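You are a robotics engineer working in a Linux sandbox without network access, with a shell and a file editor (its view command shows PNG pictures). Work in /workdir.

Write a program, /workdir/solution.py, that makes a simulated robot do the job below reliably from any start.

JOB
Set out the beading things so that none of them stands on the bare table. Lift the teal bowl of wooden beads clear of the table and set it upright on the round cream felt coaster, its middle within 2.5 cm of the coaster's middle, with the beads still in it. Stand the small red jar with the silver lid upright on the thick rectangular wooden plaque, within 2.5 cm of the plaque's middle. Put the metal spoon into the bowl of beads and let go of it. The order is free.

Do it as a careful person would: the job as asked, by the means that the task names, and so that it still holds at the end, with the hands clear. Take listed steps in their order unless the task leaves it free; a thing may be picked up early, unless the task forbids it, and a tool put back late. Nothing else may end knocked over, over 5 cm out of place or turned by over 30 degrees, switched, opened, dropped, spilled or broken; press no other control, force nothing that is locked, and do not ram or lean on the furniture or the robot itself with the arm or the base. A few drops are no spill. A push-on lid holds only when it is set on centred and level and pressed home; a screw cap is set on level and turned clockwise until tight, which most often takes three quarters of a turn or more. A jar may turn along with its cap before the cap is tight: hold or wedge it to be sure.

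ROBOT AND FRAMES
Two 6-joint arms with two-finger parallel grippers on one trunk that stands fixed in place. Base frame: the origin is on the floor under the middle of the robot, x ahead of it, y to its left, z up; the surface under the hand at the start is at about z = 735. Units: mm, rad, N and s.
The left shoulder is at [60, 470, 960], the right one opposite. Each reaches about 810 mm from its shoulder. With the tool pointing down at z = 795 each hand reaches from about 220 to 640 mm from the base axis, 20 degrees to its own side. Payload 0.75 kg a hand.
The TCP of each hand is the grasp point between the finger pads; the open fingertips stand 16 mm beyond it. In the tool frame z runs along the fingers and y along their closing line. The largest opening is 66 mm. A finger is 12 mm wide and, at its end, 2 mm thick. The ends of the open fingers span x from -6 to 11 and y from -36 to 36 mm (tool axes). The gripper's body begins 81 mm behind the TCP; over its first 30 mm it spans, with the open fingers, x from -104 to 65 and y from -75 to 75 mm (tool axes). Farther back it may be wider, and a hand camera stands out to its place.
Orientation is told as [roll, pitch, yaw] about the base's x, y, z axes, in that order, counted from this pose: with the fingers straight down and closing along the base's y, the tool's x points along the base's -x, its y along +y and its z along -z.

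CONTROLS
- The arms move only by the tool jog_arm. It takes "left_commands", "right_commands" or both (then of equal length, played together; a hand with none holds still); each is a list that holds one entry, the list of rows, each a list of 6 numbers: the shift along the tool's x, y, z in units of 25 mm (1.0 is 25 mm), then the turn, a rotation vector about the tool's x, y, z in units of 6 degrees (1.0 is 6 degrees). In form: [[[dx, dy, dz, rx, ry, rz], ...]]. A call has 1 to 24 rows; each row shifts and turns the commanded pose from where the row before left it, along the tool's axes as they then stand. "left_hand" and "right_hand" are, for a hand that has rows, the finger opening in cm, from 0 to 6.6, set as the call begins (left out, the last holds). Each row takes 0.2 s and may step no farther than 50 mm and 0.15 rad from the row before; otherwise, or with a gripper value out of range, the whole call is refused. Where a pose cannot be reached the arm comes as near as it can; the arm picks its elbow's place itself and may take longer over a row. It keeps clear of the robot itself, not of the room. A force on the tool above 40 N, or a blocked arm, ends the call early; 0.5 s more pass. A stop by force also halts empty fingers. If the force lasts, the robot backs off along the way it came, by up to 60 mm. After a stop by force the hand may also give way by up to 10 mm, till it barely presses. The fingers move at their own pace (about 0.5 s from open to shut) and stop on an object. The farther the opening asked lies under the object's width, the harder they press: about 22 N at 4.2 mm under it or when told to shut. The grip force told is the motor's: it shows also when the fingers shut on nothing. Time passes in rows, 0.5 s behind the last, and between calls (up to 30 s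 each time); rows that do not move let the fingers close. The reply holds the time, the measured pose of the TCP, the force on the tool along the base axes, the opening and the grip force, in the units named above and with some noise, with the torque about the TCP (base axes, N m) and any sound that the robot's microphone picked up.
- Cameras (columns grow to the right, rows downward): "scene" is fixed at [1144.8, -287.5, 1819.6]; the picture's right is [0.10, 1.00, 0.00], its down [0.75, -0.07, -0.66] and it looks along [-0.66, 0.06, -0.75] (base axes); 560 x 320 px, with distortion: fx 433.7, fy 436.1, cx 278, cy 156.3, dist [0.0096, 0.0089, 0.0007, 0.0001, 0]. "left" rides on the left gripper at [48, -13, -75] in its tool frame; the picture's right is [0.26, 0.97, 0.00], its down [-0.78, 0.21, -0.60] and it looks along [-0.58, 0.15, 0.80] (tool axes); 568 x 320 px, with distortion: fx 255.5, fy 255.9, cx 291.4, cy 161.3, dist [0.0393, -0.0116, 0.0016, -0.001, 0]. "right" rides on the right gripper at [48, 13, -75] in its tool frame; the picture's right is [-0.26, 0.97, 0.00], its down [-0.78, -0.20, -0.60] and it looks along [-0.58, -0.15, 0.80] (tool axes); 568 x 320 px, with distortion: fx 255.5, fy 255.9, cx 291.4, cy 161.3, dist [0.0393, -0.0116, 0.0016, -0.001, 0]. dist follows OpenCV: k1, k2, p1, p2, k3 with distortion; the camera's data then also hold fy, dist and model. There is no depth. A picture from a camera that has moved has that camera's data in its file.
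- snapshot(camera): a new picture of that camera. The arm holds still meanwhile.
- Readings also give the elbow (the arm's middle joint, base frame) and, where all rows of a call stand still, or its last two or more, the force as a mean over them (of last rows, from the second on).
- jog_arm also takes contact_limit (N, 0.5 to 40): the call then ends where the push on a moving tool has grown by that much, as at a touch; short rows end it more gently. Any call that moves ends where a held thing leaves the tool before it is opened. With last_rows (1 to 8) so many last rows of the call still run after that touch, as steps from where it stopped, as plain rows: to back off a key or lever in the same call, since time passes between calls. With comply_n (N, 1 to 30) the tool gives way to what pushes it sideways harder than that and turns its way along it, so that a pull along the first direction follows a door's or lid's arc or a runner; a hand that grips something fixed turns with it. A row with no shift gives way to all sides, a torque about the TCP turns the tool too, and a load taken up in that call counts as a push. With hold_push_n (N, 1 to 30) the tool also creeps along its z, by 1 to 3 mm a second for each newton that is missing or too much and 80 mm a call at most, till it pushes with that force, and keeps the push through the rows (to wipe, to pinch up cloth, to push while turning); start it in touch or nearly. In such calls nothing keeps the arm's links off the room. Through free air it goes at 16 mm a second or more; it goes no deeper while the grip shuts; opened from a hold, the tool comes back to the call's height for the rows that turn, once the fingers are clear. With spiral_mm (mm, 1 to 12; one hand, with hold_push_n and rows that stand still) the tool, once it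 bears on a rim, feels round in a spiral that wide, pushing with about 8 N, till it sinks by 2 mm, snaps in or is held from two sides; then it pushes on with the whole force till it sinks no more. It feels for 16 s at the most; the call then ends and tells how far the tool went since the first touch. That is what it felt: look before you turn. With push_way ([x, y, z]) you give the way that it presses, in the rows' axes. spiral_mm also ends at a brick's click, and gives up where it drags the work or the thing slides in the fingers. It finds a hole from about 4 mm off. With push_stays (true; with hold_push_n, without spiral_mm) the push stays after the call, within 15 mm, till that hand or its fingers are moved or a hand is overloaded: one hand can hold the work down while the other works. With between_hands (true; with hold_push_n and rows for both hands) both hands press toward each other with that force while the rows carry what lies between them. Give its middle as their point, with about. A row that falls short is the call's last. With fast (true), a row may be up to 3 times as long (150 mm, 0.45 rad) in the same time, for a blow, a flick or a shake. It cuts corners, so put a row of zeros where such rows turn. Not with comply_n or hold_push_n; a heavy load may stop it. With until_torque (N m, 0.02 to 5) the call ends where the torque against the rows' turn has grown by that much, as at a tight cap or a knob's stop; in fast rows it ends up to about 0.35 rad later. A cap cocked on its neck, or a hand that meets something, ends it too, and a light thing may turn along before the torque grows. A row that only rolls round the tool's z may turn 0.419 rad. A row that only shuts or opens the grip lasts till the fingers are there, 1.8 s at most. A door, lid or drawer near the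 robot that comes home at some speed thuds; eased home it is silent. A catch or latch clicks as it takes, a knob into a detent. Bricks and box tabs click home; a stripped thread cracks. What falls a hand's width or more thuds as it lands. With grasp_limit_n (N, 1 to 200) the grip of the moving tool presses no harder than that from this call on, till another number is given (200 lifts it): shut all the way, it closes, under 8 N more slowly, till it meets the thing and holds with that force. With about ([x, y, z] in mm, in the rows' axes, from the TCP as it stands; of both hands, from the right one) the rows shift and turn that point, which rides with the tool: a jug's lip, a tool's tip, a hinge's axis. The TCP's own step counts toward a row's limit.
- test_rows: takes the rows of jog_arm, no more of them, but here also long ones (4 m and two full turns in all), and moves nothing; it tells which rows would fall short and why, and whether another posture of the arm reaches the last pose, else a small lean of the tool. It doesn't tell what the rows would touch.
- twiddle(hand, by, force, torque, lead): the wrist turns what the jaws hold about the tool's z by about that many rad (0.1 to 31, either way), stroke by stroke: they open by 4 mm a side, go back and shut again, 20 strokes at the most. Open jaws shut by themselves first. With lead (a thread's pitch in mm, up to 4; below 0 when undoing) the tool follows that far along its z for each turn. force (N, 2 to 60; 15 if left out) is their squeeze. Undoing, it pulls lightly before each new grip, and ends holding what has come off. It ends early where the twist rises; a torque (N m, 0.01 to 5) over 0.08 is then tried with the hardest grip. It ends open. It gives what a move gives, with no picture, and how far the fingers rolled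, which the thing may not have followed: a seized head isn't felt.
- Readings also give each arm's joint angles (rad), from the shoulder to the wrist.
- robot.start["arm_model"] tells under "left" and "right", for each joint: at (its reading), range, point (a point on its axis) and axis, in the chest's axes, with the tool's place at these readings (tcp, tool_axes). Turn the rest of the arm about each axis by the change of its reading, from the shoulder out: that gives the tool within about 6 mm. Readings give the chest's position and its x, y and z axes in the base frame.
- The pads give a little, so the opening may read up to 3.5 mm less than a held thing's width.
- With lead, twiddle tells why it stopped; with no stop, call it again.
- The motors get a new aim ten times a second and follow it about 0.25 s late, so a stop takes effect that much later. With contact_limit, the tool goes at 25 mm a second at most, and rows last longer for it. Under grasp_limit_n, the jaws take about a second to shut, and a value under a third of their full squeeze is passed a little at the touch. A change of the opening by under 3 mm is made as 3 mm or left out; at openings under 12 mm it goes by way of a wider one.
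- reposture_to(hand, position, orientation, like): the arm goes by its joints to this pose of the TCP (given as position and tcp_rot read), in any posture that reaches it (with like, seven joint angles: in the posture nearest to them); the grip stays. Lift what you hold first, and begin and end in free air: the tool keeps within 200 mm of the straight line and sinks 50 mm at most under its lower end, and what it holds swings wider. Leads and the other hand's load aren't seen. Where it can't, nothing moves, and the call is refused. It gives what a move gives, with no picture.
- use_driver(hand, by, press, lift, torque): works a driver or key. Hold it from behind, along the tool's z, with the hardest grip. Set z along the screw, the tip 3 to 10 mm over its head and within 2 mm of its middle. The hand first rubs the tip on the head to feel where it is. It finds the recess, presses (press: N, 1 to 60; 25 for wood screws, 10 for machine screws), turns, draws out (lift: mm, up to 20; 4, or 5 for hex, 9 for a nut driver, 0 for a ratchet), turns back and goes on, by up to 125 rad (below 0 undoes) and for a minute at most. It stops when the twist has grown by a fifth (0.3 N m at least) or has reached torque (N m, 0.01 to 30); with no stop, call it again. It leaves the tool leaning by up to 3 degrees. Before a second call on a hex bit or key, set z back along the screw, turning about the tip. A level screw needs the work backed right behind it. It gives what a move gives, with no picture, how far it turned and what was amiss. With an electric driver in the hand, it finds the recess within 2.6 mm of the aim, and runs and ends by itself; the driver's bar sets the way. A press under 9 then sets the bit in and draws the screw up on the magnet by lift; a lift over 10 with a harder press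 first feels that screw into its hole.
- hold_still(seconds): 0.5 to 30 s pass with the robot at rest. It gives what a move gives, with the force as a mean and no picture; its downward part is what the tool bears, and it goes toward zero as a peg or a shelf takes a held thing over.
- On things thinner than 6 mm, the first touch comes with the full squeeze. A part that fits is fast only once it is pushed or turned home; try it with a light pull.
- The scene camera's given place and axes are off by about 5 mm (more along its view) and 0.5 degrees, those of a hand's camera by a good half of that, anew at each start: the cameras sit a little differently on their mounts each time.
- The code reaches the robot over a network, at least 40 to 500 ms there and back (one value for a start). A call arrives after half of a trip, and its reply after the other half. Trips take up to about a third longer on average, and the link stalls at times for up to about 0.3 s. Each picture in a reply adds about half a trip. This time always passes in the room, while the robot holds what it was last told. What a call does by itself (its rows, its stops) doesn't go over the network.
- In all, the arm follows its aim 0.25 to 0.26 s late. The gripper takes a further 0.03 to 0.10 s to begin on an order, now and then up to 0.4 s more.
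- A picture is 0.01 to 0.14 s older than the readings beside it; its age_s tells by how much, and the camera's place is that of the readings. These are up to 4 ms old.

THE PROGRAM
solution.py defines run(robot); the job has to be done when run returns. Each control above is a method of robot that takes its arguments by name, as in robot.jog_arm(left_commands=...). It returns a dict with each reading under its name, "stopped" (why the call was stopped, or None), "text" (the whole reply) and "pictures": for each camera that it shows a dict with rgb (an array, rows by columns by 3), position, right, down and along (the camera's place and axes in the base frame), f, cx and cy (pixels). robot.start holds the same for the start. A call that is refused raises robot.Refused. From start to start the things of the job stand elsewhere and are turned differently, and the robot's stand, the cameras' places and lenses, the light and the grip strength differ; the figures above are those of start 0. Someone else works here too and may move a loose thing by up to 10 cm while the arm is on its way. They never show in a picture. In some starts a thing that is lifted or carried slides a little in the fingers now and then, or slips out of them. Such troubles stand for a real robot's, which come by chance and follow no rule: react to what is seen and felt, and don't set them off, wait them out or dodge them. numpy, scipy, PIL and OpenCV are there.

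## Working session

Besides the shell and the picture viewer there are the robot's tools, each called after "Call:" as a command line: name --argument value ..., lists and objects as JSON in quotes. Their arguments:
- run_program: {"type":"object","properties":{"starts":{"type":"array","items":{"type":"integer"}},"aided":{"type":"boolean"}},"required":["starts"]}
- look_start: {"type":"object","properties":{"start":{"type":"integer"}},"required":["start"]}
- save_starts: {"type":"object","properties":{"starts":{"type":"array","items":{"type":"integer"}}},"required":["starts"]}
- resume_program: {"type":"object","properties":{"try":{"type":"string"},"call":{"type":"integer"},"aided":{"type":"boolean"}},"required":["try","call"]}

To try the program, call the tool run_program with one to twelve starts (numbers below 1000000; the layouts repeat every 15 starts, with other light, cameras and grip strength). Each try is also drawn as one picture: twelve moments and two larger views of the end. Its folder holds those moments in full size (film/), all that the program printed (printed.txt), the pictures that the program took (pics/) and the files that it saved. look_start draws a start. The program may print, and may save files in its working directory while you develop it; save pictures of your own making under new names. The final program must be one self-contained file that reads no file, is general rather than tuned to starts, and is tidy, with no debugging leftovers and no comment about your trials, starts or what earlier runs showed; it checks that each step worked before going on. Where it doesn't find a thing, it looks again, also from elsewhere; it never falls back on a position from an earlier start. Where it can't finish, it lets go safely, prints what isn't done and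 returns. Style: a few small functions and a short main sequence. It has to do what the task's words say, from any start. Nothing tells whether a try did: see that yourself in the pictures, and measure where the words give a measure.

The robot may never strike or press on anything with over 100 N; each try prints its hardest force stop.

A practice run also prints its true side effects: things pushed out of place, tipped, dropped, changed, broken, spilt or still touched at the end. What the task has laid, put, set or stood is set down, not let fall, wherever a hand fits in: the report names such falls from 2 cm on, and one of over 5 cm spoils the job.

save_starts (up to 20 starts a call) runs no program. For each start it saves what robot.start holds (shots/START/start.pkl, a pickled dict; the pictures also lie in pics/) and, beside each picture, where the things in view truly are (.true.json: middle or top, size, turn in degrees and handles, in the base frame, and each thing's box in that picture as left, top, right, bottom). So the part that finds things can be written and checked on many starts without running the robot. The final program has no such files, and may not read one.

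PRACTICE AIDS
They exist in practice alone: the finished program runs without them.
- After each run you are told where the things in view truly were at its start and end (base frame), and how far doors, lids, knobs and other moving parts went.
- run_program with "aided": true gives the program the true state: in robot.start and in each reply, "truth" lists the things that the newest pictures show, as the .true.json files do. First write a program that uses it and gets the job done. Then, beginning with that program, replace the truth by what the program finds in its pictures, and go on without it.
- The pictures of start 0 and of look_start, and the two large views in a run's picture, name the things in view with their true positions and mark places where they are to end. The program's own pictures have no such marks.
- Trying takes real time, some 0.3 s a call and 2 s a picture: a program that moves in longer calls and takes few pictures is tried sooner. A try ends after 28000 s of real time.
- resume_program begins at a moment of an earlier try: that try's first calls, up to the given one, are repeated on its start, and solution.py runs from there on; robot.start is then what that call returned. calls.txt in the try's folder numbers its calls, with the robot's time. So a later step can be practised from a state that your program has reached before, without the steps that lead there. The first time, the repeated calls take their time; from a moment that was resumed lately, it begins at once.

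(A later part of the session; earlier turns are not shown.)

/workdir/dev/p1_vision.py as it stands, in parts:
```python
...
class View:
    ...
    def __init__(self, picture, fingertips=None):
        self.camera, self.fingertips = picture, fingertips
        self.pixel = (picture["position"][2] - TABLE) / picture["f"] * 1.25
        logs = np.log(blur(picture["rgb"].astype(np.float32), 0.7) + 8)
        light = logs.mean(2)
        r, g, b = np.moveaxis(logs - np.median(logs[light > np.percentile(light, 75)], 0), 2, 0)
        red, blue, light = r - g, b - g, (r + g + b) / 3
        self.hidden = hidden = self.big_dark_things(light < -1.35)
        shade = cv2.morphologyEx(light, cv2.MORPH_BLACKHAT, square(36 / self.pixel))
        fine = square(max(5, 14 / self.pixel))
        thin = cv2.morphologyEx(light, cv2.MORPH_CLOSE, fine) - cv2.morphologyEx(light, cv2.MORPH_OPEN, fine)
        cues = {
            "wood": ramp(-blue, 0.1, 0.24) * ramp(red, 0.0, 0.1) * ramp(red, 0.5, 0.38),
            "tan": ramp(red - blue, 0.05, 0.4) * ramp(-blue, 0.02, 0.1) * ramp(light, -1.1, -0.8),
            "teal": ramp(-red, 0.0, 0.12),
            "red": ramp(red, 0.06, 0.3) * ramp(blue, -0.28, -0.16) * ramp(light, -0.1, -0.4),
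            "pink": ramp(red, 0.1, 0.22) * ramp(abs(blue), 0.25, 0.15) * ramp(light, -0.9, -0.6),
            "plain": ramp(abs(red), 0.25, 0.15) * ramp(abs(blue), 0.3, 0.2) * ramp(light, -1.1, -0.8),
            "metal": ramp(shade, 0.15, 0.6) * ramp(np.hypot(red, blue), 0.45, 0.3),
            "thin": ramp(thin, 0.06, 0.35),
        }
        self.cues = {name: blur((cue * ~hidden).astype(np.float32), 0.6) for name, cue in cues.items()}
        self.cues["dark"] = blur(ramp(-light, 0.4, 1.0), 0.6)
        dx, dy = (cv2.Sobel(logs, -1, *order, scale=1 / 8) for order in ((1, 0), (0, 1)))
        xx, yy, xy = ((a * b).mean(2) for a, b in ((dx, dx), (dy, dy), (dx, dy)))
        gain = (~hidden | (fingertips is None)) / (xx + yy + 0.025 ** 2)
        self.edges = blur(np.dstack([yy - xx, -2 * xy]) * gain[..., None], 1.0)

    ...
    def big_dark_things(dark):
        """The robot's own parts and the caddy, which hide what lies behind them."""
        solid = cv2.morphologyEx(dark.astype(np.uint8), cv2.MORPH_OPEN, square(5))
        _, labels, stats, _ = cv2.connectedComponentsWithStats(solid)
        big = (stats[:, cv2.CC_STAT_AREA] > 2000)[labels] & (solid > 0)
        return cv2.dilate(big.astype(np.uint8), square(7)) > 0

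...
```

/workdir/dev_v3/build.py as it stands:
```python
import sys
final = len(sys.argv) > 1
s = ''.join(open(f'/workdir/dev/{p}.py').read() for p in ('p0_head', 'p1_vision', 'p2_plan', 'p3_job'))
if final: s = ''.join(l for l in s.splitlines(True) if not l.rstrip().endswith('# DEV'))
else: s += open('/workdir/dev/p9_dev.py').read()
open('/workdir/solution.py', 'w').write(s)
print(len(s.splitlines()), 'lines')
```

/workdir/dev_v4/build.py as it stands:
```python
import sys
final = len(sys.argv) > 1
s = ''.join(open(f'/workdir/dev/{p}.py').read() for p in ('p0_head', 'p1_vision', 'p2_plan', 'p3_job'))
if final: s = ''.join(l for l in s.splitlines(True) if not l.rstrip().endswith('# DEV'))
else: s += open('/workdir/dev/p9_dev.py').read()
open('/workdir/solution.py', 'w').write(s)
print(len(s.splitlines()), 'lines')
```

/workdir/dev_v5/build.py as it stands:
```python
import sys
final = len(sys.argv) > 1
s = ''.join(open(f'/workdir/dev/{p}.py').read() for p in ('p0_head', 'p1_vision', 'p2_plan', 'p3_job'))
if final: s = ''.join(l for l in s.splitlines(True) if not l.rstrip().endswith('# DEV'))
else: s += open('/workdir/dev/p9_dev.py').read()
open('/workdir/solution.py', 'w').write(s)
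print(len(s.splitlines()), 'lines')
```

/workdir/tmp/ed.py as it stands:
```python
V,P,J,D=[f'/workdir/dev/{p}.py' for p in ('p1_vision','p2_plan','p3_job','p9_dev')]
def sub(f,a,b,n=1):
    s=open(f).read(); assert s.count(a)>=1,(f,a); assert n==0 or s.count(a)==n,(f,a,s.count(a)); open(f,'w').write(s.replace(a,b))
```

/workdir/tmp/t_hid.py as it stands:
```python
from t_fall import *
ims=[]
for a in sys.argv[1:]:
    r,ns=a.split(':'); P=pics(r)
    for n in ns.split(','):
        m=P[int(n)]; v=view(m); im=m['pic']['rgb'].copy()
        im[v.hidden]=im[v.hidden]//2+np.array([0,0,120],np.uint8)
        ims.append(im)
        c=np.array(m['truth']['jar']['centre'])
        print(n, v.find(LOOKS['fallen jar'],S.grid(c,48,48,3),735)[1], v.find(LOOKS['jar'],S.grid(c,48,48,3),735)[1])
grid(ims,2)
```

View /workdir/tmp/m.png

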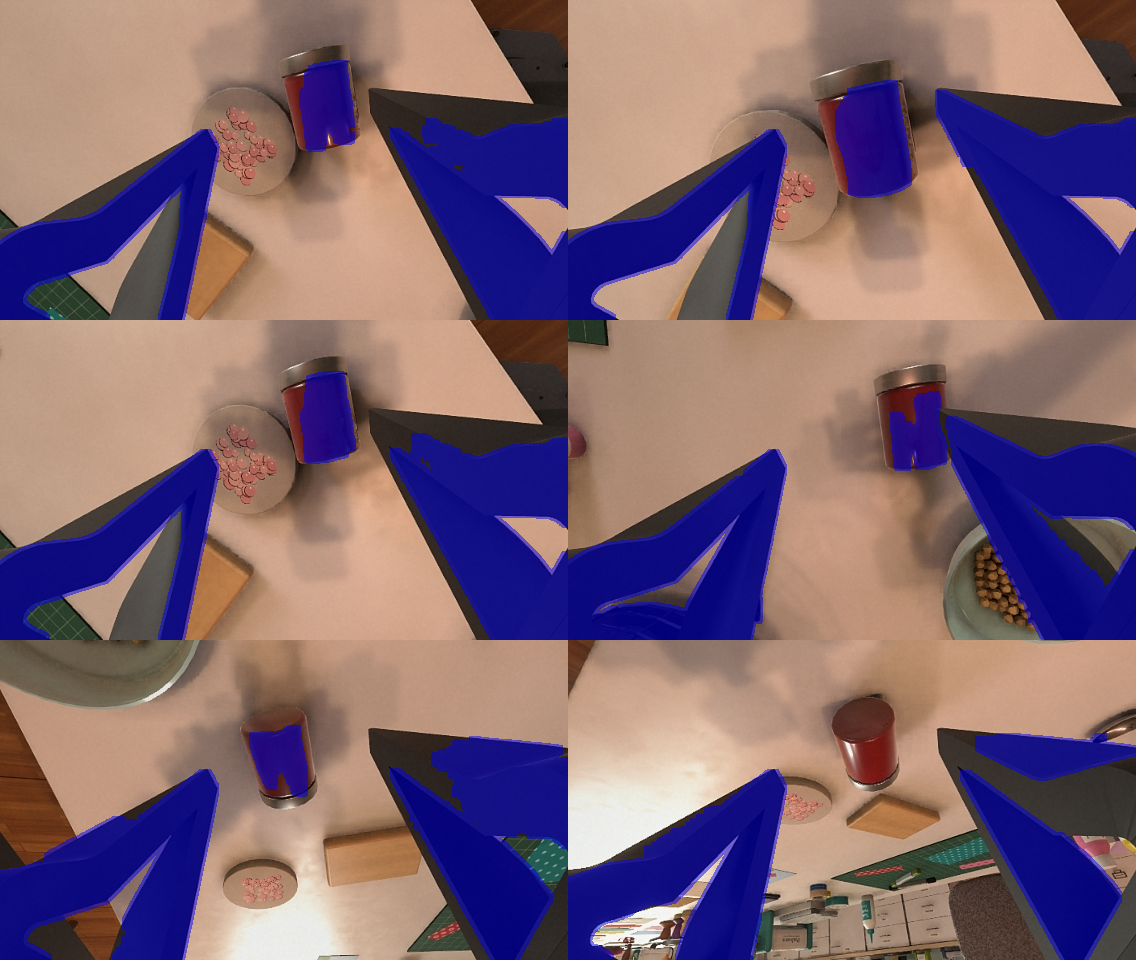

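```bash
cd /workdir/tmp; python t_fall.py '028_start5' '028_start3' > before.txt; python - <<'E'
from ed import *
sub(V,"self.big_dark_things(light < -1.35)","self.big_dark_things((light < -1.35) & (red < 0.35))")
E
cd ..; python dev/build.py; cd tmp; python t_hid.py 028_start5:59,61,71,210,243,507; python t_fall.py '028_start5' '028_start3' > after.txt; paste <(cut -c1-52 before.txt) <(cut -d' ' -f1- after.txt | sed 's/.*\(up [0-9.-]* fallen\)/\1/')
```

```text
1002 lines
59 1.0262472067710873 0.6314282186387695
61 1.0353152154715193 0.5746426948932205
71 1.070314803632007 0.6277676260670657
210 0.9439350912963573 0.6810566223813354
243 1.1054242191747805 0.5878371603269293
507 0.8759904228315173 0.5064787149467601
up   028_start5 4 scene up 0.93 fallen 0.53	up 0.93 fallen 0.53
up   028_start5 8 right up 0.87 fallen 0.33	up 0.87 fallen 0.33
up   028_start5 11 right up 0.92 fallen 0.33	up 0.92 fallen 0.33
FALL 028_start5 57 scene up 0.60 fallen 0.86 [-0.  2	up 0.60 fallen 0.86 [-0.  2.] 60 -26.0 dist 0
FALL 028_start5 59 right up 0.51 fallen 0.41 [ 33. -	up 0.63 fallen 1.03 [-12.   5.] 58 -26.0 dist 7
FALL 028_start5 61 right up 0.43 fallen 0.31 [ 36. -	up 0.57 fallen 1.04 [-8.  2.] 59 -26.0 dist 11
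FALL 028_start5 71 right up 0.42 fallen 0.54 [-16.  	up 0.63 fallen 1.07 [-15.   4.] 60 -26.0 dist 18
FALL 028_start5 73 right up 0.35 fallen 0.55 [-10.  	up 0.58 fallen 1.06 [-11.   1.] 58 -26.0 dist 12
FALL 028_start5 132 right up 0.60 fallen 1.07 [-9.  	up 0.60 fallen 1.07 [-9.  7.] 15 -72.0 dist 9
FALL 028_start5 135 scene up 0.51 fallen 0.81 [-2. -	up 0.51 fallen 0.81 [-2. -1.] 21 -72.0 dist 0
FALL 028_start5 137 right up 0.47 fallen 0.98 [-6.  	up 0.47 fallen 0.98 [-6.  1.] 13 -72.0 dist 36
FALL 028_start5 139 right up 0.55 fallen 0.98 [-1. -	up 0.55 fallen 0.98 [-1. -4.] 14 -72.0 dist 28
FALL 028_start5 201 right up 0.50 fallen 1.02 [-13. 	up 0.50 fallen 1.02 [-13.  17.] 284 18.0 dist 32
FALL 028_start5 204 scene up 0.42 fallen 0.96 [-6.  	up 0.42 fallen 0.96 [-6.  6.] 290 18.0 dist 0
FALL 028_start5 207 right up 0.14 fallen 0.00	up 0.14 fallen 0.00
FALL 028_start5 210 right up 0.76 fallen 0.55 [-12. 	up 0.68 fallen 0.94 [-15.  -3.] 104 18.0 dist 20
FALL 028_start5 216 right up 0.14 fallen 0.00	up 0.14 fallen 0.00
FALL 028_start5 219 right up 0.74 fallen 0.53 [-15. 	up 0.70 fallen 0.93 [-14.  -2.] 105 18.0 dist 20
FALL 028_start5 225 right up 0.13 fallen 0.00	up 0.13 fallen 0.00
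FALL 028_start5 228 right up 0.75 fallen 0.58 [-15. 	up 0.67 fallen 0.94 [-14.  -2.] 105 18.0 dist 20
FALL 028_start5 234 right up 0.13 fallen 0.00	up 0.13 fallen 0.00
FALL 028_start5 237 right up 0.74 fallen 0.53 [-14. 	up 0.68 fallen 0.93 [-14.  -3.] 105 18.0 dist 21
FALL 028_start5 243 right up 0.54 fallen 0.66 [-12. 	up 0.59 fallen 1.11 [-14.  -7.] 106 18.0 dist 43
FALL 028_start5 249 right up 0.13 fallen 0.00	up 0.13 fallen 0.00
FALL 028_start5 252 right up 0.74 fallen 0.58 [-15. 	up 0.70 fallen 0.97 [-14.  -3.] 105 18.0 dist 18
FALL 028_start5 258 right up 0.50 fallen 1.01 [-11. 	up 0.50 fallen 1.01 [-11.  -1.] 105 18.0 dist 18
FALL 028_start5 260 right up 0.41 fallen 0.61 [-7. -	up 0.51 fallen 1.07 [-5. -5.] 105 18.0 dist 8
FALL 028_start5 334 right up 0.53 fallen 1.09 [-6.  	up 0.53 fallen 1.09 [-6.  6.] 16 -70.0 dist 9
FALL 028_start5 336 scene up 0.48 fallen 0.79 [-2. -	up 0.48 fallen 0.79 [-2. -1.] 21 -70.0 dist 0
FALL 028_start5 339 right up 0.22 fallen 0.44 [32. -	up 0.22 fallen 0.44 [32. -1.] 24 -70.0 dist 261
FALL 028_start5 345 right up 0.65 fallen 1.05 [-9.  	up 0.65 fallen 1.05 [-9.  3.] 16 -70.0 dist 12
FALL 028_start5 348 right up 0.63 fallen 0.84 [-3. -	up 0.59 fallen 1.03 [-3. -6.] 15 -70.0 dist 11
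FALL 028_start5 415 right up 0.68 fallen 1.12 [-9.  	up 0.68 fallen 1.12 [-9.  3.] 196 110.0 dist 15
FALL 028_start5 417 scene up 0.48 fallen 0.82 [-12. 	up 0.48 fallen 0.82 [-12.  -5.] 16 110.0 dist 0
FALL 028_start5 419 right up 0.57 fallen 1.14 [-9.  	up 0.57 fallen 1.14 [-9.  5.] 197 110.0 dist 23
FALL 028_start5 421 right up 0.44 fallen 0.93 [-4. -	up 0.57 fallen 1.13 [-3. -2.] 196 110.0 dist 35
FALL 028_start5 492 right up 0.60 fallen 1.08 [-8. -	up 0.60 fallen 1.08 [-8. -3.] 148 63.0 dist 32
FALL 028_start5 495 scene up 0.52 fallen 0.96 [-11. 	up 0.52 fallen 0.96 [-11.   3.] 331 63.0 dist 0
FALL 028_start5 498 right up 0.36 fallen 0.22 [ 42. 	up 0.36 fallen 0.22 [ 42. -40.] 352 63.0 dist 126
FALL 028_start5 504 right up 0.00 fallen 0.00	up 0.00 fallen 0.00
FALL 028_start5 507 right up 0.51 fallen 0.88 [ -8. 	up 0.51 fallen 0.88 [ -8. -22.] 147 63.0 dist 89
FALL 028_start5 510 right up 0.60 fallen 0.95 [ -3. 	up 0.60 fallen 0.95 [ -3. -25.] 147 63.0 dist 71
FALL 028_start5 573 right up 0.56 fallen 0.68 [-10. 	up 0.56 fallen 0.68 [-10.  -9.] 282 -128.0 dist 35
FALL 028_start5 576 scene up 0.48 fallen 0.74 [-12. 	up 0.48 fallen 0.74 [-12.   6.] 309 -128.0 dist 0
FALL 028_start5 579 right up 0.64 fallen 0.69 [-13. 	up 0.64 fallen 0.69 [-13.   3.] 288 -128.0 dist 28
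FALL 028_start5 581 right up 0.61 fallen 0.74 [-7. -	up 0.61 fallen 0.74 [-7. -2.] 281 -128.0 dist 16
FALL 028_start5 638 right up 0.46 fallen 0.66 [12. 1	up 0.46 fallen 0.66 [12. 16.] 4 -175.0 dist 112
FALL 028_start5 640 scene up 0.47 fallen 0.88 [-13. 	up 0.47 fallen 0.88 [-13.   6.] 277 -175.0 dist 0
FALL 028_start5 643 right up 0.53 fallen 1.08 [-17. 	up 0.53 fallen 1.08 [-17.  -6.] 272 -175.0 dist 41
FALL 028_start5 645 right up 0.59 fallen 1.11 [-11. 	up 0.59 fallen 1.11 [-11.  -9.] 272 -175.0 dist 22
up   028_start3 5 scene up 1.07 fallen 0.58	up 1.07 fallen 0.58
up   028_start3 11 right up 0.93 fallen 0.40	up 0.93 fallen 0.40
up   028_start3 14 right up 0.97 fallen 0.37	up 0.97 fallen 0.37
FALL 028_start3 58 scene up 0.67 fallen 0.88 [ 0. -7	up 0.67 fallen 0.88 [ 0. -7.] 25 113.0 dist 0
FALL 028_start3 61 right up 0.54 fallen 0.98 [6. 4.]	up 0.54 fallen 0.98 [6. 4.] 24 113.0 dist 13
FALL 028_start3 64 right up 0.49 fallen 0.92 [15.  9	up 0.49 fallen 0.92 [15.  9.] 204 113.0 dist 12
FALL 028_start3 133 right up 0.43 fallen 0.96 [5. 8.	up 0.43 fallen 0.96 [5. 8.] 17 107.0 dist 14
FALL 028_start3 135 scene up 0.68 fallen 0.92 [-1. -	up 0.68 fallen 0.92 [-1. -5.] 17 107.0 dist 0
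FALL 028_start3 137 right up 0.42 fallen 0.67 [18.  	up 0.42 fallen 0.67 [18.  6.] 201 107.0 dist 150
FALL 028_start3 139 right up 0.17 fallen 0.10 [11. 3	up 0.16 fallen 0.13 [13. 32.] 133 107.0 dist 194
FALL 028_start3 141 right up 0.13 fallen 0.13 [-32. 	up 0.13 fallen 0.13 [-32.  60.] 186 107.0 dist 217
FALL 028_start3 209 right up 0.44 fallen 0.81 [ 4. -	up 0.44 fallen 0.81 [ 4. -4.] 19 107.0 dist 142
FALL 028_start3 214 right up 0.62 fallen 0.94 [7. 9.	up 0.62 fallen 0.94 [7. 9.] 16 107.0 dist 4
FALL 028_start3 216 right up 0.54 fallen 1.01 [3. 8.	up 0.54 fallen 1.01 [3. 8.] 16 107.0 dist 8
FALL 028_start3 287 right up 0.65 fallen 1.00 [7. 5.	up 0.65 fallen 1.00 [7. 5.] 316 47.0 dist 7
FALL 028_start3 290 scene up 0.51 fallen 0.63 [ 4. -	up 0.51 fallen 0.63 [ 4. -2.] 315 47.0 dist 0
FALL 028_start3 292 right up 0.00 fallen 0.00	up 0.00 fallen 0.00
FALL 028_start3 295 right up 0.80 fallen 0.97 [ 3. 1	up 0.80 fallen 0.97 [ 3. 19.] 318 47.0 dist 26
FALL 028_start3 298 right up 0.63 fallen 1.01 [-1. 1	up 0.63 fallen 1.01 [-1. 18.] 319 47.0 dist 25
```

View /workdir/tmp/m.png

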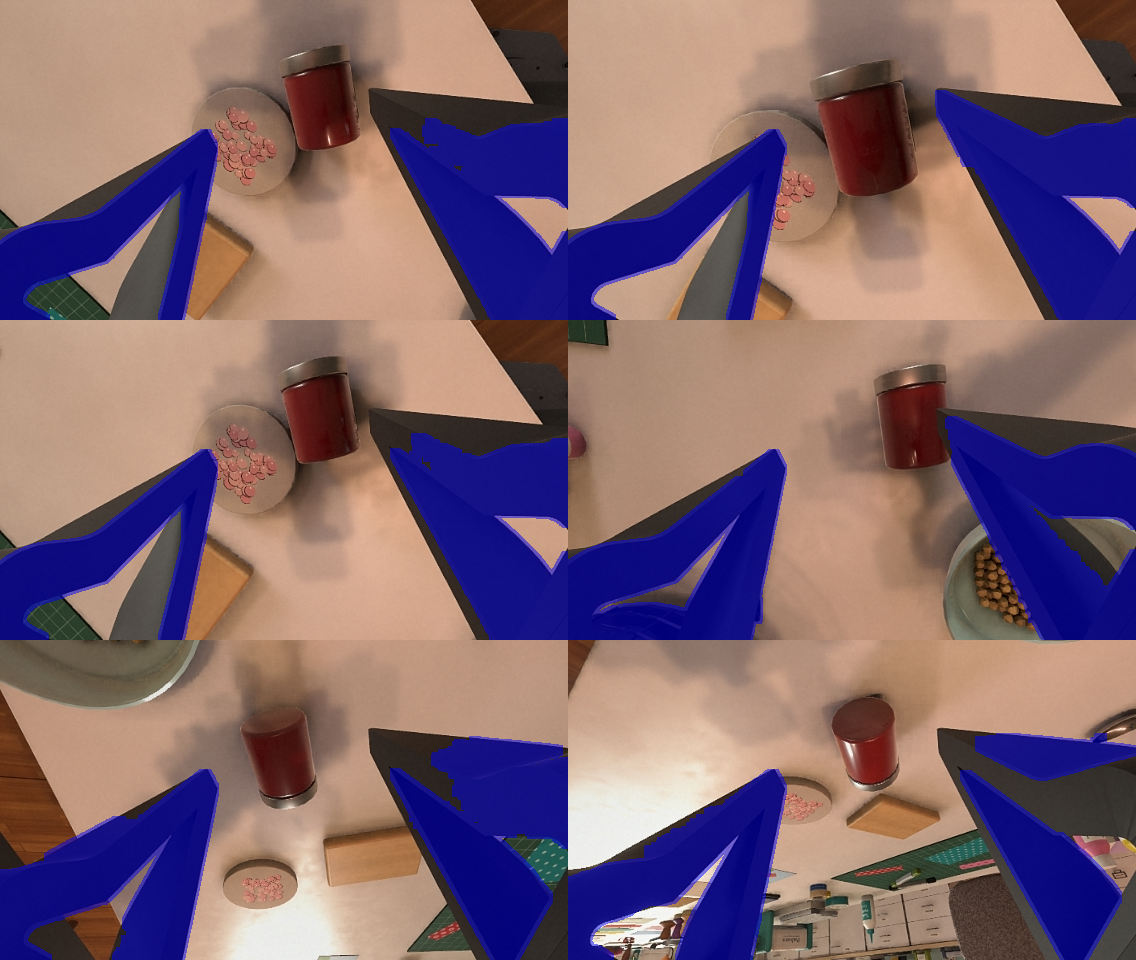

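```bash
cd /workdir; cp -r dev dev_v6; grep -n "_TIP = " solution.py
```

```text
986:_TIP = False
993:        _TIP = False
```

Call:
run_program --starts '[108,109,110,111,112,113,114,115]' --aided true

```text
start 108: the program ran to its end; ended at 428 s after 334 calls; force stops 0; side effects: none; picture: runs/029_start108/film.png
truly, at the start (base frame, mm): wood bead bowl middle [340.0, 50.0, 763.0], turned -146.0 degrees; wool coaster middle [312.0, -185.0, 741.0], turned -180.0 degrees; bead jar middle [419.0, -302.0, 768.0], turned 38.0 degrees; wooden plaque middle [583.0, -27.0, 743.0], turned 16.0 degrees; bead spoon middle [530.0, 110.0, 742.0], turned 148.0 degrees; black caddy cup middle [587.0, 297.0, 827.0], turned -90.0 degrees; felt pen middle [585.0, 382.0, 860.0], turned -90.0 degrees; felt pen middle [637.0, 372.0, 860.0], turned -91.0 degrees; black caddy cup middle [693.0, 268.0, 827.0], turned -90.0 degrees; turning tool caddy basket middle [654.0, 335.0, 804.0], turned to -0.0 degrees (shut 0.0, open 360.0); felt pen middle [595.0, 434.0, 860.0], turned -91.0 degrees; black caddy cup middle [616.0, 403.0, 827.0], turned -90.0 degrees; felt pen middle [691.0, 353.0, 860.0], turned -90.0 degrees
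truly, at the end (base frame, mm): wood bead bowl middle [317.0, -182.0, 775.0], turned -95.0 degrees; wool coaster middle [312.0, -185.0, 741.0], turned -180.0 degrees; bead jar middle [585.0, -28.0, 784.0], turned -71.0 degrees; wooden plaque middle [583.0, -27.0, 743.0], turned 16.0 degrees; bead spoon middle [298.0, -199.0, 792.0], turned 46.0 degrees; felt pen middle [585.0, 382.0, 860.0], turned -90.0 degrees; felt pen middle [595.0, 434.0, 860.0], turned -91.0 degrees; felt pen middle [637.0, 372.0, 860.0], turned -91.0 degrees; felt pen middle [646.0, 424.0, 860.0], turned -90.0 degrees; black caddy cup middle [616.0, 403.0, 827.0], turned -90.0 degrees; black caddy cup middle [587.0, 297.0, 827.0], turned -90.0 degrees; felt pen middle [701.0, 405.0, 860.0], turned -91.0 degrees; felt pen middle [691.0, 353.0, 860.0], turned -90.0 degrees; turning tool caddy basket middle [654.0, 335.0, 804.0], turned to -0.0 degrees (shut 0.0, open 360.0)
truly, parts that move: turning tool caddy basket turns from 0 (shut) to 360 (open) degrees: -0 at the start, -0 to -0 on the way, -0 at the end

start 109: the program ran to its end; ended at 368 s after 303 calls; force stops 0; side effects: none; picture: runs/029_start109/film.png
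truly, at the start (base frame, mm): wood bead bowl middle [298.0, -53.0, 763.0], turned 6.0 degrees; wool coaster middle [305.0, -221.0, 741.0], turned -180.0 degrees; bead jar middle [387.0, -343.0, 768.0], turned 24.0 degrees; wooden plaque middle [587.0, -216.0, 743.0], turned -100.0 degrees; bead spoon middle [560.0, 134.0, 742.0], turned -131.0 degrees; black caddy cup middle [537.0, 297.0, 827.0], turned -90.0 degrees; black caddy cup middle [643.0, 268.0, 827.0], turned -90.0 degrees; felt pen middle [535.0, 382.0, 860.0], turned -90.0 degrees; felt pen middle [587.0, 373.0, 860.0], turned -90.0 degrees; turning tool caddy basket middle [604.0, 336.0, 804.0], turned to -0.0 degrees (shut 0.0, open 360.0)
truly, at the end (base frame, mm): wood bead bowl middle [302.0, -233.0, 775.0], turned 35.0 degrees; wool coaster middle [305.0, -221.0, 741.0], turned -180.0 degrees; bead jar middle [583.0, -218.0, 784.0], turned 133.0 degrees; wooden plaque middle [587.0, -216.0, 743.0], turned -100.0 degrees; bead spoon middle [279.0, -258.0, 793.0], turned 45.0 degrees; felt pen middle [545.0, 434.0, 860.0], turned -91.0 degrees; felt pen middle [535.0, 382.0, 860.0], turned -90.0 degrees; felt pen middle [597.0, 424.0, 860.0], turned -90.0 degrees; felt pen middle [587.0, 373.0, 860.0], turned -91.0 degrees; black caddy cup middle [566.0, 403.0, 827.0], turned -90.0 degrees; black caddy cup middle [536.0, 297.0, 827.0], turned -90.0 degrees; felt pen middle [651.0, 405.0, 860.0], turned -91.0 degrees; felt pen middle [641.0, 353.0, 860.0], turned -90.0 degrees; turning tool caddy basket middle [604.0, 336.0, 804.0], turned to -0.2 degrees (shut 0.0, open 360.0); chipboard picture postcard middle [580.0, -560.0, 736.0], turned -90.0 degrees; felt pen middle [703.0, 395.0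, 860.0], turned -90.0 degrees
truly, parts that move: turning tool caddy basket turns from 0 (shut) to 360 (open) degrees: -0 at the start, -0.2 to -0 on the way, -0.2 at the end

start 110: the program ran to its end; ended at 394 s after 292 calls; force stops 0; side effects: none; picture: runs/029_start110/film.png
truly, at the start (base frame, mm): wood bead bowl middle [285.0, -38.0, 763.0], turned 135.0 degrees; wool coaster middle [395.0, -351.0, 741.0], turned 103.0 degrees; bead jar middle [278.0, -415.0, 768.0], turned 141.0 degrees; wooden plaque middle [537.0, -281.0, 743.0], turned 17.0 degrees; bead spoon middle [527.0, 30.0, 742.0], turned -85.0 degrees; black caddy cup middle [537.0, 197.0, 827.0], turned -90.0 degrees; felt pen middle [535.0, 282.0, 860.0], turned -90.0 degrees; felt pen middle [587.0, 272.0, 860.0], turned -91.0 degrees; black caddy cup middle [643.0, 168.0, 827.0], turned -90.0 degrees; turning tool caddy basket middle [604.0, 235.0, 804.0], turned to -0.0 degrees (shut 0.0, open 360.0); felt pen middle [544.0, 334.0, 860.0], turned -91.0 degrees; black caddy cup middle [566.0, 303.0, 827.0], turned -90.0 degrees; felt pen middle [641.0, 253.0, 860.0], turned -90.0 degrees
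truly, at the end (base frame, mm): wood bead bowl middle [383.0, -356.0, 775.0], turned 113.0 degrees; wool coaster middle [395.0, -350.0, 741.0], turned 103.0 degrees; bead jar middle [525.0, -282.0, 784.0], turned 67.0 degrees; wooden plaque middle [537.0, -281.0, 743.0], turned 17.0 degrees; bead spoon middle [339.0, -363.0, 794.0], turned 22.0 degrees; felt pen middle [544.0, 334.0, 860.0], turned -91.0 degrees; felt pen middle [535.0, 282.0, 860.0], turned -90.0 degrees; felt pen middle [596.0, 324.0, 860.0], turned -90.0 degrees; black caddy cup middle [566.0, 303.0, 827.0], turned -90.0 degrees; felt pen middle [587.0, 272.0, 860.0], turned -91.0 degrees; felt pen middle [651.0, 305.0, 860.0], turned -91.0 degrees; black caddy cup middle [537.0, 197.0, 827.0], turned -90.0 degrees; felt pen middle [641.0, 253.0, 860.0], turned -90.0 degrees; turning tool caddy basket middle [604.0, 235.0, 804.0], turned to -0.0 degrees (shut 0.0, open 360.0); felt pen middle [703.0, 295.0, 860.0], turned -90.0 degrees
truly, parts that move: turning tool caddy basket turns from 0 (shut) to 360 (open) degrees: -0 at the start, -0 to -0 on the way, -0 at the end

start 111: the program ran to its end; ended at 345 s after 241 calls; force stops 0; side effects: none; picture: runs/029_start111/film.png
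truly, at the start (base frame, mm): wood bead bowl middle [425.0, 157.0, 763.0], turned 83.0 degrees; wool coaster middle [334.0, -93.0, 741.0], turned -17.0 degrees; bead jar middle [525.0, -238.0, 768.0], turned -59.0 degrees; wooden plaque middle [573.0, -57.0, 743.0], turned -76.0 degrees; bead spoon middle [583.0, 160.0, 742.0], turned 66.0 degrees; black caddy cup middle [587.0, 347.0, 827.0], turned -90.0 degrees; felt pen middle [585.0, 432.0, 860.0], turned -90.0 degrees
truly, at the end (base frame, mm): wood bead bowl middle [335.0, -89.0, 775.0], turned -20.0 degrees; wool coaster middle [334.0, -94.0, 741.0], turned -17.0 degrees; bead jar middle [569.0, -53.0, 784.0], turned 32.0 degrees; wooden plaque middle [573.0, -57.0, 743.0], turned -76.0 degrees; bead spoon middle [310.0, -84.0, 791.0], turned 22.0 degrees; felt pen middle [585.0, 432.0, 860.0], turned -90.0 degrees; felt pen middle [594.0, 484.0, 860.0], turned -90.0 degrees; felt pen middle [637.0, 423.0, 860.0], turned -90.0 degrees; black caddy cup middle [587.0, 347.0, 827.0], turned -90.0 degrees; black caddy cup middle [615.0, 453.0, 827.0], turned -90.0 degrees; felt pen middle [646.0, 474.0, 860.0], turned -90.0 degrees; felt pen middle [691.0, 403.0, 860.0], turned -90.0 degrees; turning tool caddy basket middle [654.0, 386.0, 804.0], turned to -0.0 degrees (shut 0.0, open 360.0); felt pen middle [701.0, 455.0, 860.0], turned -90.0 degrees; black caddy cup middle [693.0, 318.0, 827.0], turned -90.0 degrees
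truly, parts that move: turning tool caddy basket turns from 0 (shut) to 360 (open) degrees: -0 at the start, -0 to -0 on the way, -0 at the end

start 112: the program ran to its end; ended at 415 s after 325 calls; force stops 0; side effects: none; picture: runs/029_start112/film.png
truly, at the start (base frame, mm): wood bead bowl middle [389.0, 100.0, 763.0], turned -157.0 degrees; wool coaster middle [371.0, -93.0, 741.0], turned 80.0 degrees; bead jar middle [384.0, -213.0, 768.0], turned -56.0 degrees; wooden plaque middle [604.0, -260.0, 743.0], turned -117.0 degrees; bead spoon middle [639.0, -87.0, 742.0], turned -151.0 degrees; black caddy cup middle [637.0, 297.0, 827.0], turned -90.0 degrees
truly, at the end (base frame, mm): wood bead bowl middle [371.0, -99.0, 775.0], turned 124.0 degrees; wool coaster middle [372.0, -94.0, 741.0], turned 80.0 degrees; bead jar middle [614.0, -264.0, 784.0], turned -136.0 degrees; wooden plaque middle [604.0, -260.0, 743.0], turned -117.0 degrees; bead spoon middle [387.0, -105.0, 792.0], turned 140.0 degrees; black caddy cup middle [637.0, 297.0, 827.0], turned -90.0 degrees
truly, parts that move: turning tool caddy basket turns from 0 (shut) to 360 (open) degrees: -0 at the start, -0 to -0 on the way, -0 at the end

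start 113: the program ran to its end; ended at 600 s after 414 calls; force stops 0; side effects: none; picture: runs/029_start113/film.png
truly, at the start (base frame, mm): wood bead bowl middle [360.0, 30.0, 763.0], turned 81.0 degrees; wool coaster middle [312.0, -117.0, 741.0], turned 96.0 degrees; bead jar middle [396.0, -288.0, 768.0], turned -141.0 degrees; wooden plaque middle [538.0, -143.0, 743.0], turned 122.0 degrees; bead spoon middle [523.0, 67.0, 742.0], turned 156.0 degrees; black caddy cup middle [587.0, 247.0, 827.0], turned -90.0 degrees; black caddy cup middle [693.0, 218.0, 827.0], turned -90.0 degrees; felt pen middle [594.0, 384.0, 860.0], turned -91.0 degrees; turning tool caddy basket middle [654.0, 285.0, 804.0], turned to -0.0 degrees (shut 0.0, open 360.0); black caddy cup middle [616.0, 353.0, 827.0], turned -90.0 degrees
truly, at the end (base frame, mm): wood bead bowl middle [353.0, -192.0, 775.0], turned 111.0 degrees; wool coaster middle [354.0, -178.0, 741.0], turned 97.0 degrees; bead jar middle [536.0, -142.0, 784.0], turned -51.0 degrees; wooden plaque middle [538.0, -143.0, 743.0], turned 122.0 degrees; bead spoon middle [336.0, -204.0, 790.0], turned 35.0 degrees; black caddy cup middle [587.0, 247.0, 827.0], turned -90.0 degrees
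truly, parts that move: turning tool caddy basket turns from 0 (shut) to 360 (open) degrees: -0 at the start, -0 to -0 on the way, -0 at the end

start 114: the program ran to its end; ended at 341 s after 247 calls; force stops 0; side effects: none; picture: runs/029_start114/film.png
truly, at the start (base frame, mm): wood bead bowl middle [311.0, 171.0, 763.0], turned -10.0 degrees; wool coaster middle [373.0, -140.0, 741.0], turned 91.0 degrees; bead jar middle [483.0, -305.0, 768.0], turned -7.0 degrees; wooden plaque middle [607.0, -204.0, 743.0], turned 74.0 degrees; bead spoon middle [566.0, 113.0, 742.0], turned -138.0 degrees; black caddy cup middle [587.0, 347.0, 827.0], turned -90.0 degrees; felt pen middle [585.0, 432.0, 860.0], turned -90.0 degrees
truly, at the end (base frame, mm): wood bead bowl middle [376.0, -139.0, 775.0], turned -137.0 degrees; wool coaster middle [374.0, -142.0, 741.0], turned 92.0 degrees; bead jar middle [606.0, -213.0, 784.0], turned 84.0 degrees; wooden plaque middle [607.0, -204.0, 743.0], turned 74.0 degrees; bead spoon middle [403.0, -154.0, 793.0], turned 146.0 degrees; black caddy cup middle [587.0, 347.0, 827.0], turned -90.0 degrees; turning tool caddy basket middle [654.0, 385.0, 804.0], turned to -0.0 degrees (shut 0.0, open 360.0)
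truly, parts that move: turning tool caddy basket turns from 0 (shut) to 360 (open) degrees: -0 at the start, -0 to -0 on the way, -0 at the end

start 115: the program ran to its end; ended at 403 s after 368 calls; force stops 0; side effects: none; picture: runs/029_start115/film.png
truly, at the start (base frame, mm): wood bead bowl middle [345.0, 28.0, 763.0], turned -177.0 degrees; wool coaster middle [267.0, -241.0, 741.0], turned 57.0 degrees; bead jar middle [421.0, -234.0, 768.0], turned 51.0 degrees; wooden plaque middle [600.0, -158.0, 743.0], turned -15.0 degrees; bead spoon middle [497.0, 92.0, 742.0], turned 103.0 degrees; black caddy cup middle [537.0, 297.0, 827.0], turned -90.0 degrees; chipboard picture postcard middle [580.0, -560.0, 736.0], turned -90.0 degrees; felt pen middle [535.0, 382.0, 860.0], turned -90.0 degrees; black caddy cup middle [643.0, 268.0, 827.0], turned -90.0 degrees; felt pen middle [587.0, 373.0, 860.0], turned -90.0 degrees; turning tool caddy basket middle [604.0, 336.0, 804.0], turned to -0.0 degrees (shut 0.0, open 360.0); felt pen middle [641.0, 353.0, 860.0], turned -90.0 degrees; felt pen middle [544.0, 434.0, 860.0], turned -90.0 degrees; black caddy cup middle [565.0, 403.0, 827.0], turned -90.0 degrees; paper offcut middle [770.0, -360.0, 739.0], its own corners [[781.0, -299.0, 738.0], [732.0, -409.0, 738.0], [759.0, -421.0, 738.0], [808.0, -311.0, 738.0]], 100% lying open
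truly, at the end (base frame, mm): wood bead bowl middle [269.0, -257.0, 774.0], turned -104.0 degrees; wool coaster middle [267.0, -241.0, 741.0], turned 57.0 degrees; bead jar middle [597.0, -159.0, 784.0], turned 117.0 degrees; wooden plaque middle [600.0, -158.0, 743.0], turned -15.0 degrees; bead spoon middle [243.0, -272.0, 791.0], turned 33.0 degrees; felt pen middle [535.0, 382.0, 860.0], turned -90.0 degrees; felt pen middle [544.0, 434.0, 860.0], turned -90.0 degrees; felt pen middle [587.0, 373.0, 860.0], turned -90.0 degrees; felt pen middle [596.0, 424.0, 860.0], turned -90.0 degrees; black caddy cup middle [565.0, 403.0, 827.0], turned -90.0 degrees; black caddy cup middle [537.0, 297.0, 827.0], turned -90.0 degrees; felt pen middle [641.0, 353.0, 860.0], turned -90.0 degrees; turning tool caddy basket middle [604.0, 336.0, 804.0], turned to -0.0 degrees (shut 0.0, open 360.0); chipboard picture postcard middle [580.0, -560.0, 736.0], turned -90.0 degrees; black caddy cup middle [643.0, 268.0, 827.0], turned -90.0 degrees; turning tool caddy middle [604.0, 336.0, 743.0], turned -90.0 degrees
truly, parts that move: turning tool caddy basket turns from 0 (shut) to 360 (open) degrees: -0 at the start, -0 to -0 on the way, -0 at the end
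```

```bash
cd /workdir/tmp; python sm.py 029 | cut -c1-170 | head -150; cat ../runs/029_*/printed.txt
```

```text
029_start108 calls 334 Fmax 32 jar 2 bowl 6 spoon 25 
  jar/r8 pl:1.15[-5,13] ja:0.92[0,1] <<12 MOVED jar [419.0,-302.0,768.0] [359.0,-318.0,768.0] 38.0 38.0>> ja:0.4[38,21] <<14 Trying again: the jar is not where it should 
  jar/r8 pl:1.13[-5,12] ja:0.86[-2,4] ja:0.79[-2,-2] grasp+1 put+22 ja:0.88[1,16] 
  bowl/r0 co:0.8[2,3] bo:1.0[1,12] bo:0.91[0,10] grasp+1 put-9 bo:0.88[1,2] 
  spoon/l5* sp:1.46[-1,-1] sp:1.35[4,0] grasp+2 put+5 
  spoon/r2 bo:1.02[-1,12] sp:1.44[1,16] sp:1.38[-3,16] grasp-0 put-5 ha:0.71
029_start109 calls 303 Fmax 26 jar 4 bowl 12 spoon 34 
  jar/r1 pl:1.05[-6,0] ja:0.76[-1,7] ja:0.9[-3,4] grasp-2 put+0 ja:0.81[0,1] 
  bowl/r0 co:0.82[1,-2] bo:1.06[-1,0] bo:1.01[-2,0] grasp+0 put-3 bo:0.8[4,0] 
  spoon/l11* sp:1.32[6,7] sp:1.24[0,4] grasp+6 put+4 
  spoon/r1 bo:0.98[-3,1] sp:1.4[0,7] sp:1.32[1,13] grasp+0 put-4 ha:0.58
029_start110 calls 292 Fmax 30 jar 12 bowl 13 spoon 45 
  jar/r2 pl:1.06[-12,-4] ja:0.86[2,6] ja:0.95[3,3] grasp-3 put-1 ja:0.74[-3,-3] 
  bowl/r0 co:0.68[-2,0] bo:0.87[-4,-6] bo:0.81[-1,-6] grasp-1 put-3 bo:0.75[0,2] 
  spoon/r12* sp:1.44[-5,-1] sp:1.46[0,-3] grasp+5 put+3 
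  spoon/r2 bo:0.83[-13,6] sp:1.17[-12,-4] sp:1.27[-8,-7] grasp+0 put-4 ha:0.44
029_start111 calls 241 Fmax 32 jar 6 bowl 5 spoon 25 
  jar/r3 pl:1.02[-1,6] ja:0.86[0,4] ja:0.94[-4,-1] grasp+0 put+9 ja:0.87[4,6] 
  bowl/l1 co:0.99[-5,-5] bo:1.2[-7,-9] bo:1.02[-5,-10] grasp+0 put+0 bo:0.91[-4,-2] 
  spoon/l8 bo:1.02[-2,-3] sp:1.44[0,-8] sp:1.38[-3,-6] grasp+8 put-0 ha:0.73
029_start112 calls 325 Fmax 29 jar 11 bowl 5 spoon 17 trace:caddy 0.36 err [9.5 11.] 
  jar/r2 pl:0.95[2,-3] ja:0.95[-1,0] ja:1.02[-1,-1] grasp+1 put+8 ja:0.85[0,1] 
  bowl/l1 co:1.0[-2,-8] bo:1.12[-5,-6] bo:1.0[-1,-6] grasp-1 put-2 bo:1.02[-5,-2] 
  spoon/r11* sp:1.48[-8,-1] sp:1.42[-2,7] grasp+7 <<187 Trying again: the spoon is not in the fingers>> <<188 Trying again: stopped in row 1 (right hand): the held thing 
  spoon/r5* sp:1.51[-8,0] sp:1.42[-7,7] grasp+8 
  spoon/r12 bo:0.92[-8,16] sp:1.47[3,-2] sp:1.4[2,2] grasp+2 put+4 ha:0.58
029_start113 calls 414 Fmax 26 jar 2 bowl 14 spoon 20 trace:caddy 0.5 err [2.8 -8.] 
  jar/r1 pl:1.02[-2,-2] ja:0.77[-3,-2] ja:0.88[-3,-4] grasp+1 put+3 ja:0.78[4,-1] 
  bowl/r0 co:0.84[0,-3] bo:1.02[3,-7] bo:0.95[2,-7] <<110 MOVED coaster [320.0,-129.0,741.0] [353.0,-177.0,741.0] 97.0 97.0>> grasp+0 put-2 bo:0.88[2,9] 
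  bowl/r0 bo:1.01[1,10] bo:0.92[1,3] grasp+0 put-8 bo:0.9[4,-3] 
  spoon/l6* sp:1.44[8,8] sp:1.44[0,3] grasp+1 put-6 
  spoon/r1 bo:0.88[-5,1] sp:1.31[0,1] sp:1.33[-3,-4] grasp+1 put-4 ha:0.51
029_start114 calls 247 Fmax 35 jar 9 bowl 4 spoon 31 trace:caddy 0.47 err [9.2 4.] trace:spoon 0.96 err [10.1 1.7] 
  jar/r2 pl:1.05[0,-1] ja:0.81[10,2] ja:0.9[6,4] grasp-1 put-3 ja:0.8[0,4] 
  bowl/l3 co:0.93[-1,6] bo:1.17[-10,-3] bo:1.02[-8,1] grasp+1 put+8 bo:1.0[0,12] 
  spoon/l14 bo:0.92[4,11] sp:1.37[-10,0] sp:1.36[-7,4] grasp+4 put+0 ha:0.62
029_start115 calls 368 Fmax 32 jar 3 bowl 16 spoon 30 
  jar/r2 pl:1.16[3,1] ja:0.84[-4,-4] ja:1.0[-3,-6] grasp+1 put+34 ja:0.85[5,-2] 
  bowl/r0 co:0.89[4,-4] bo:1.06[0,-7] bo:1.03[0,-6] grasp+2 put-3 bo:0.83[7,4] 
  spoon/l5* sp:1.46[6,-16] sp:1.39[3,-15] <<161 MOVED spoon [499.0,93.0,742.0] [596.0,80.0,742.0] 104.0 114.0>> grasp+2 <<197 Trying again: the spoon is not in the finger
  spoon/l17* sp:1.4[7,-18] sp:1.32[3,-19] grasp+14 put-0 
  spoon/r2 bo:1.01[-1,-2] sp:1.35[8,6] sp:1.26[9,6] grasp+0 put-5 ha:0.63
```

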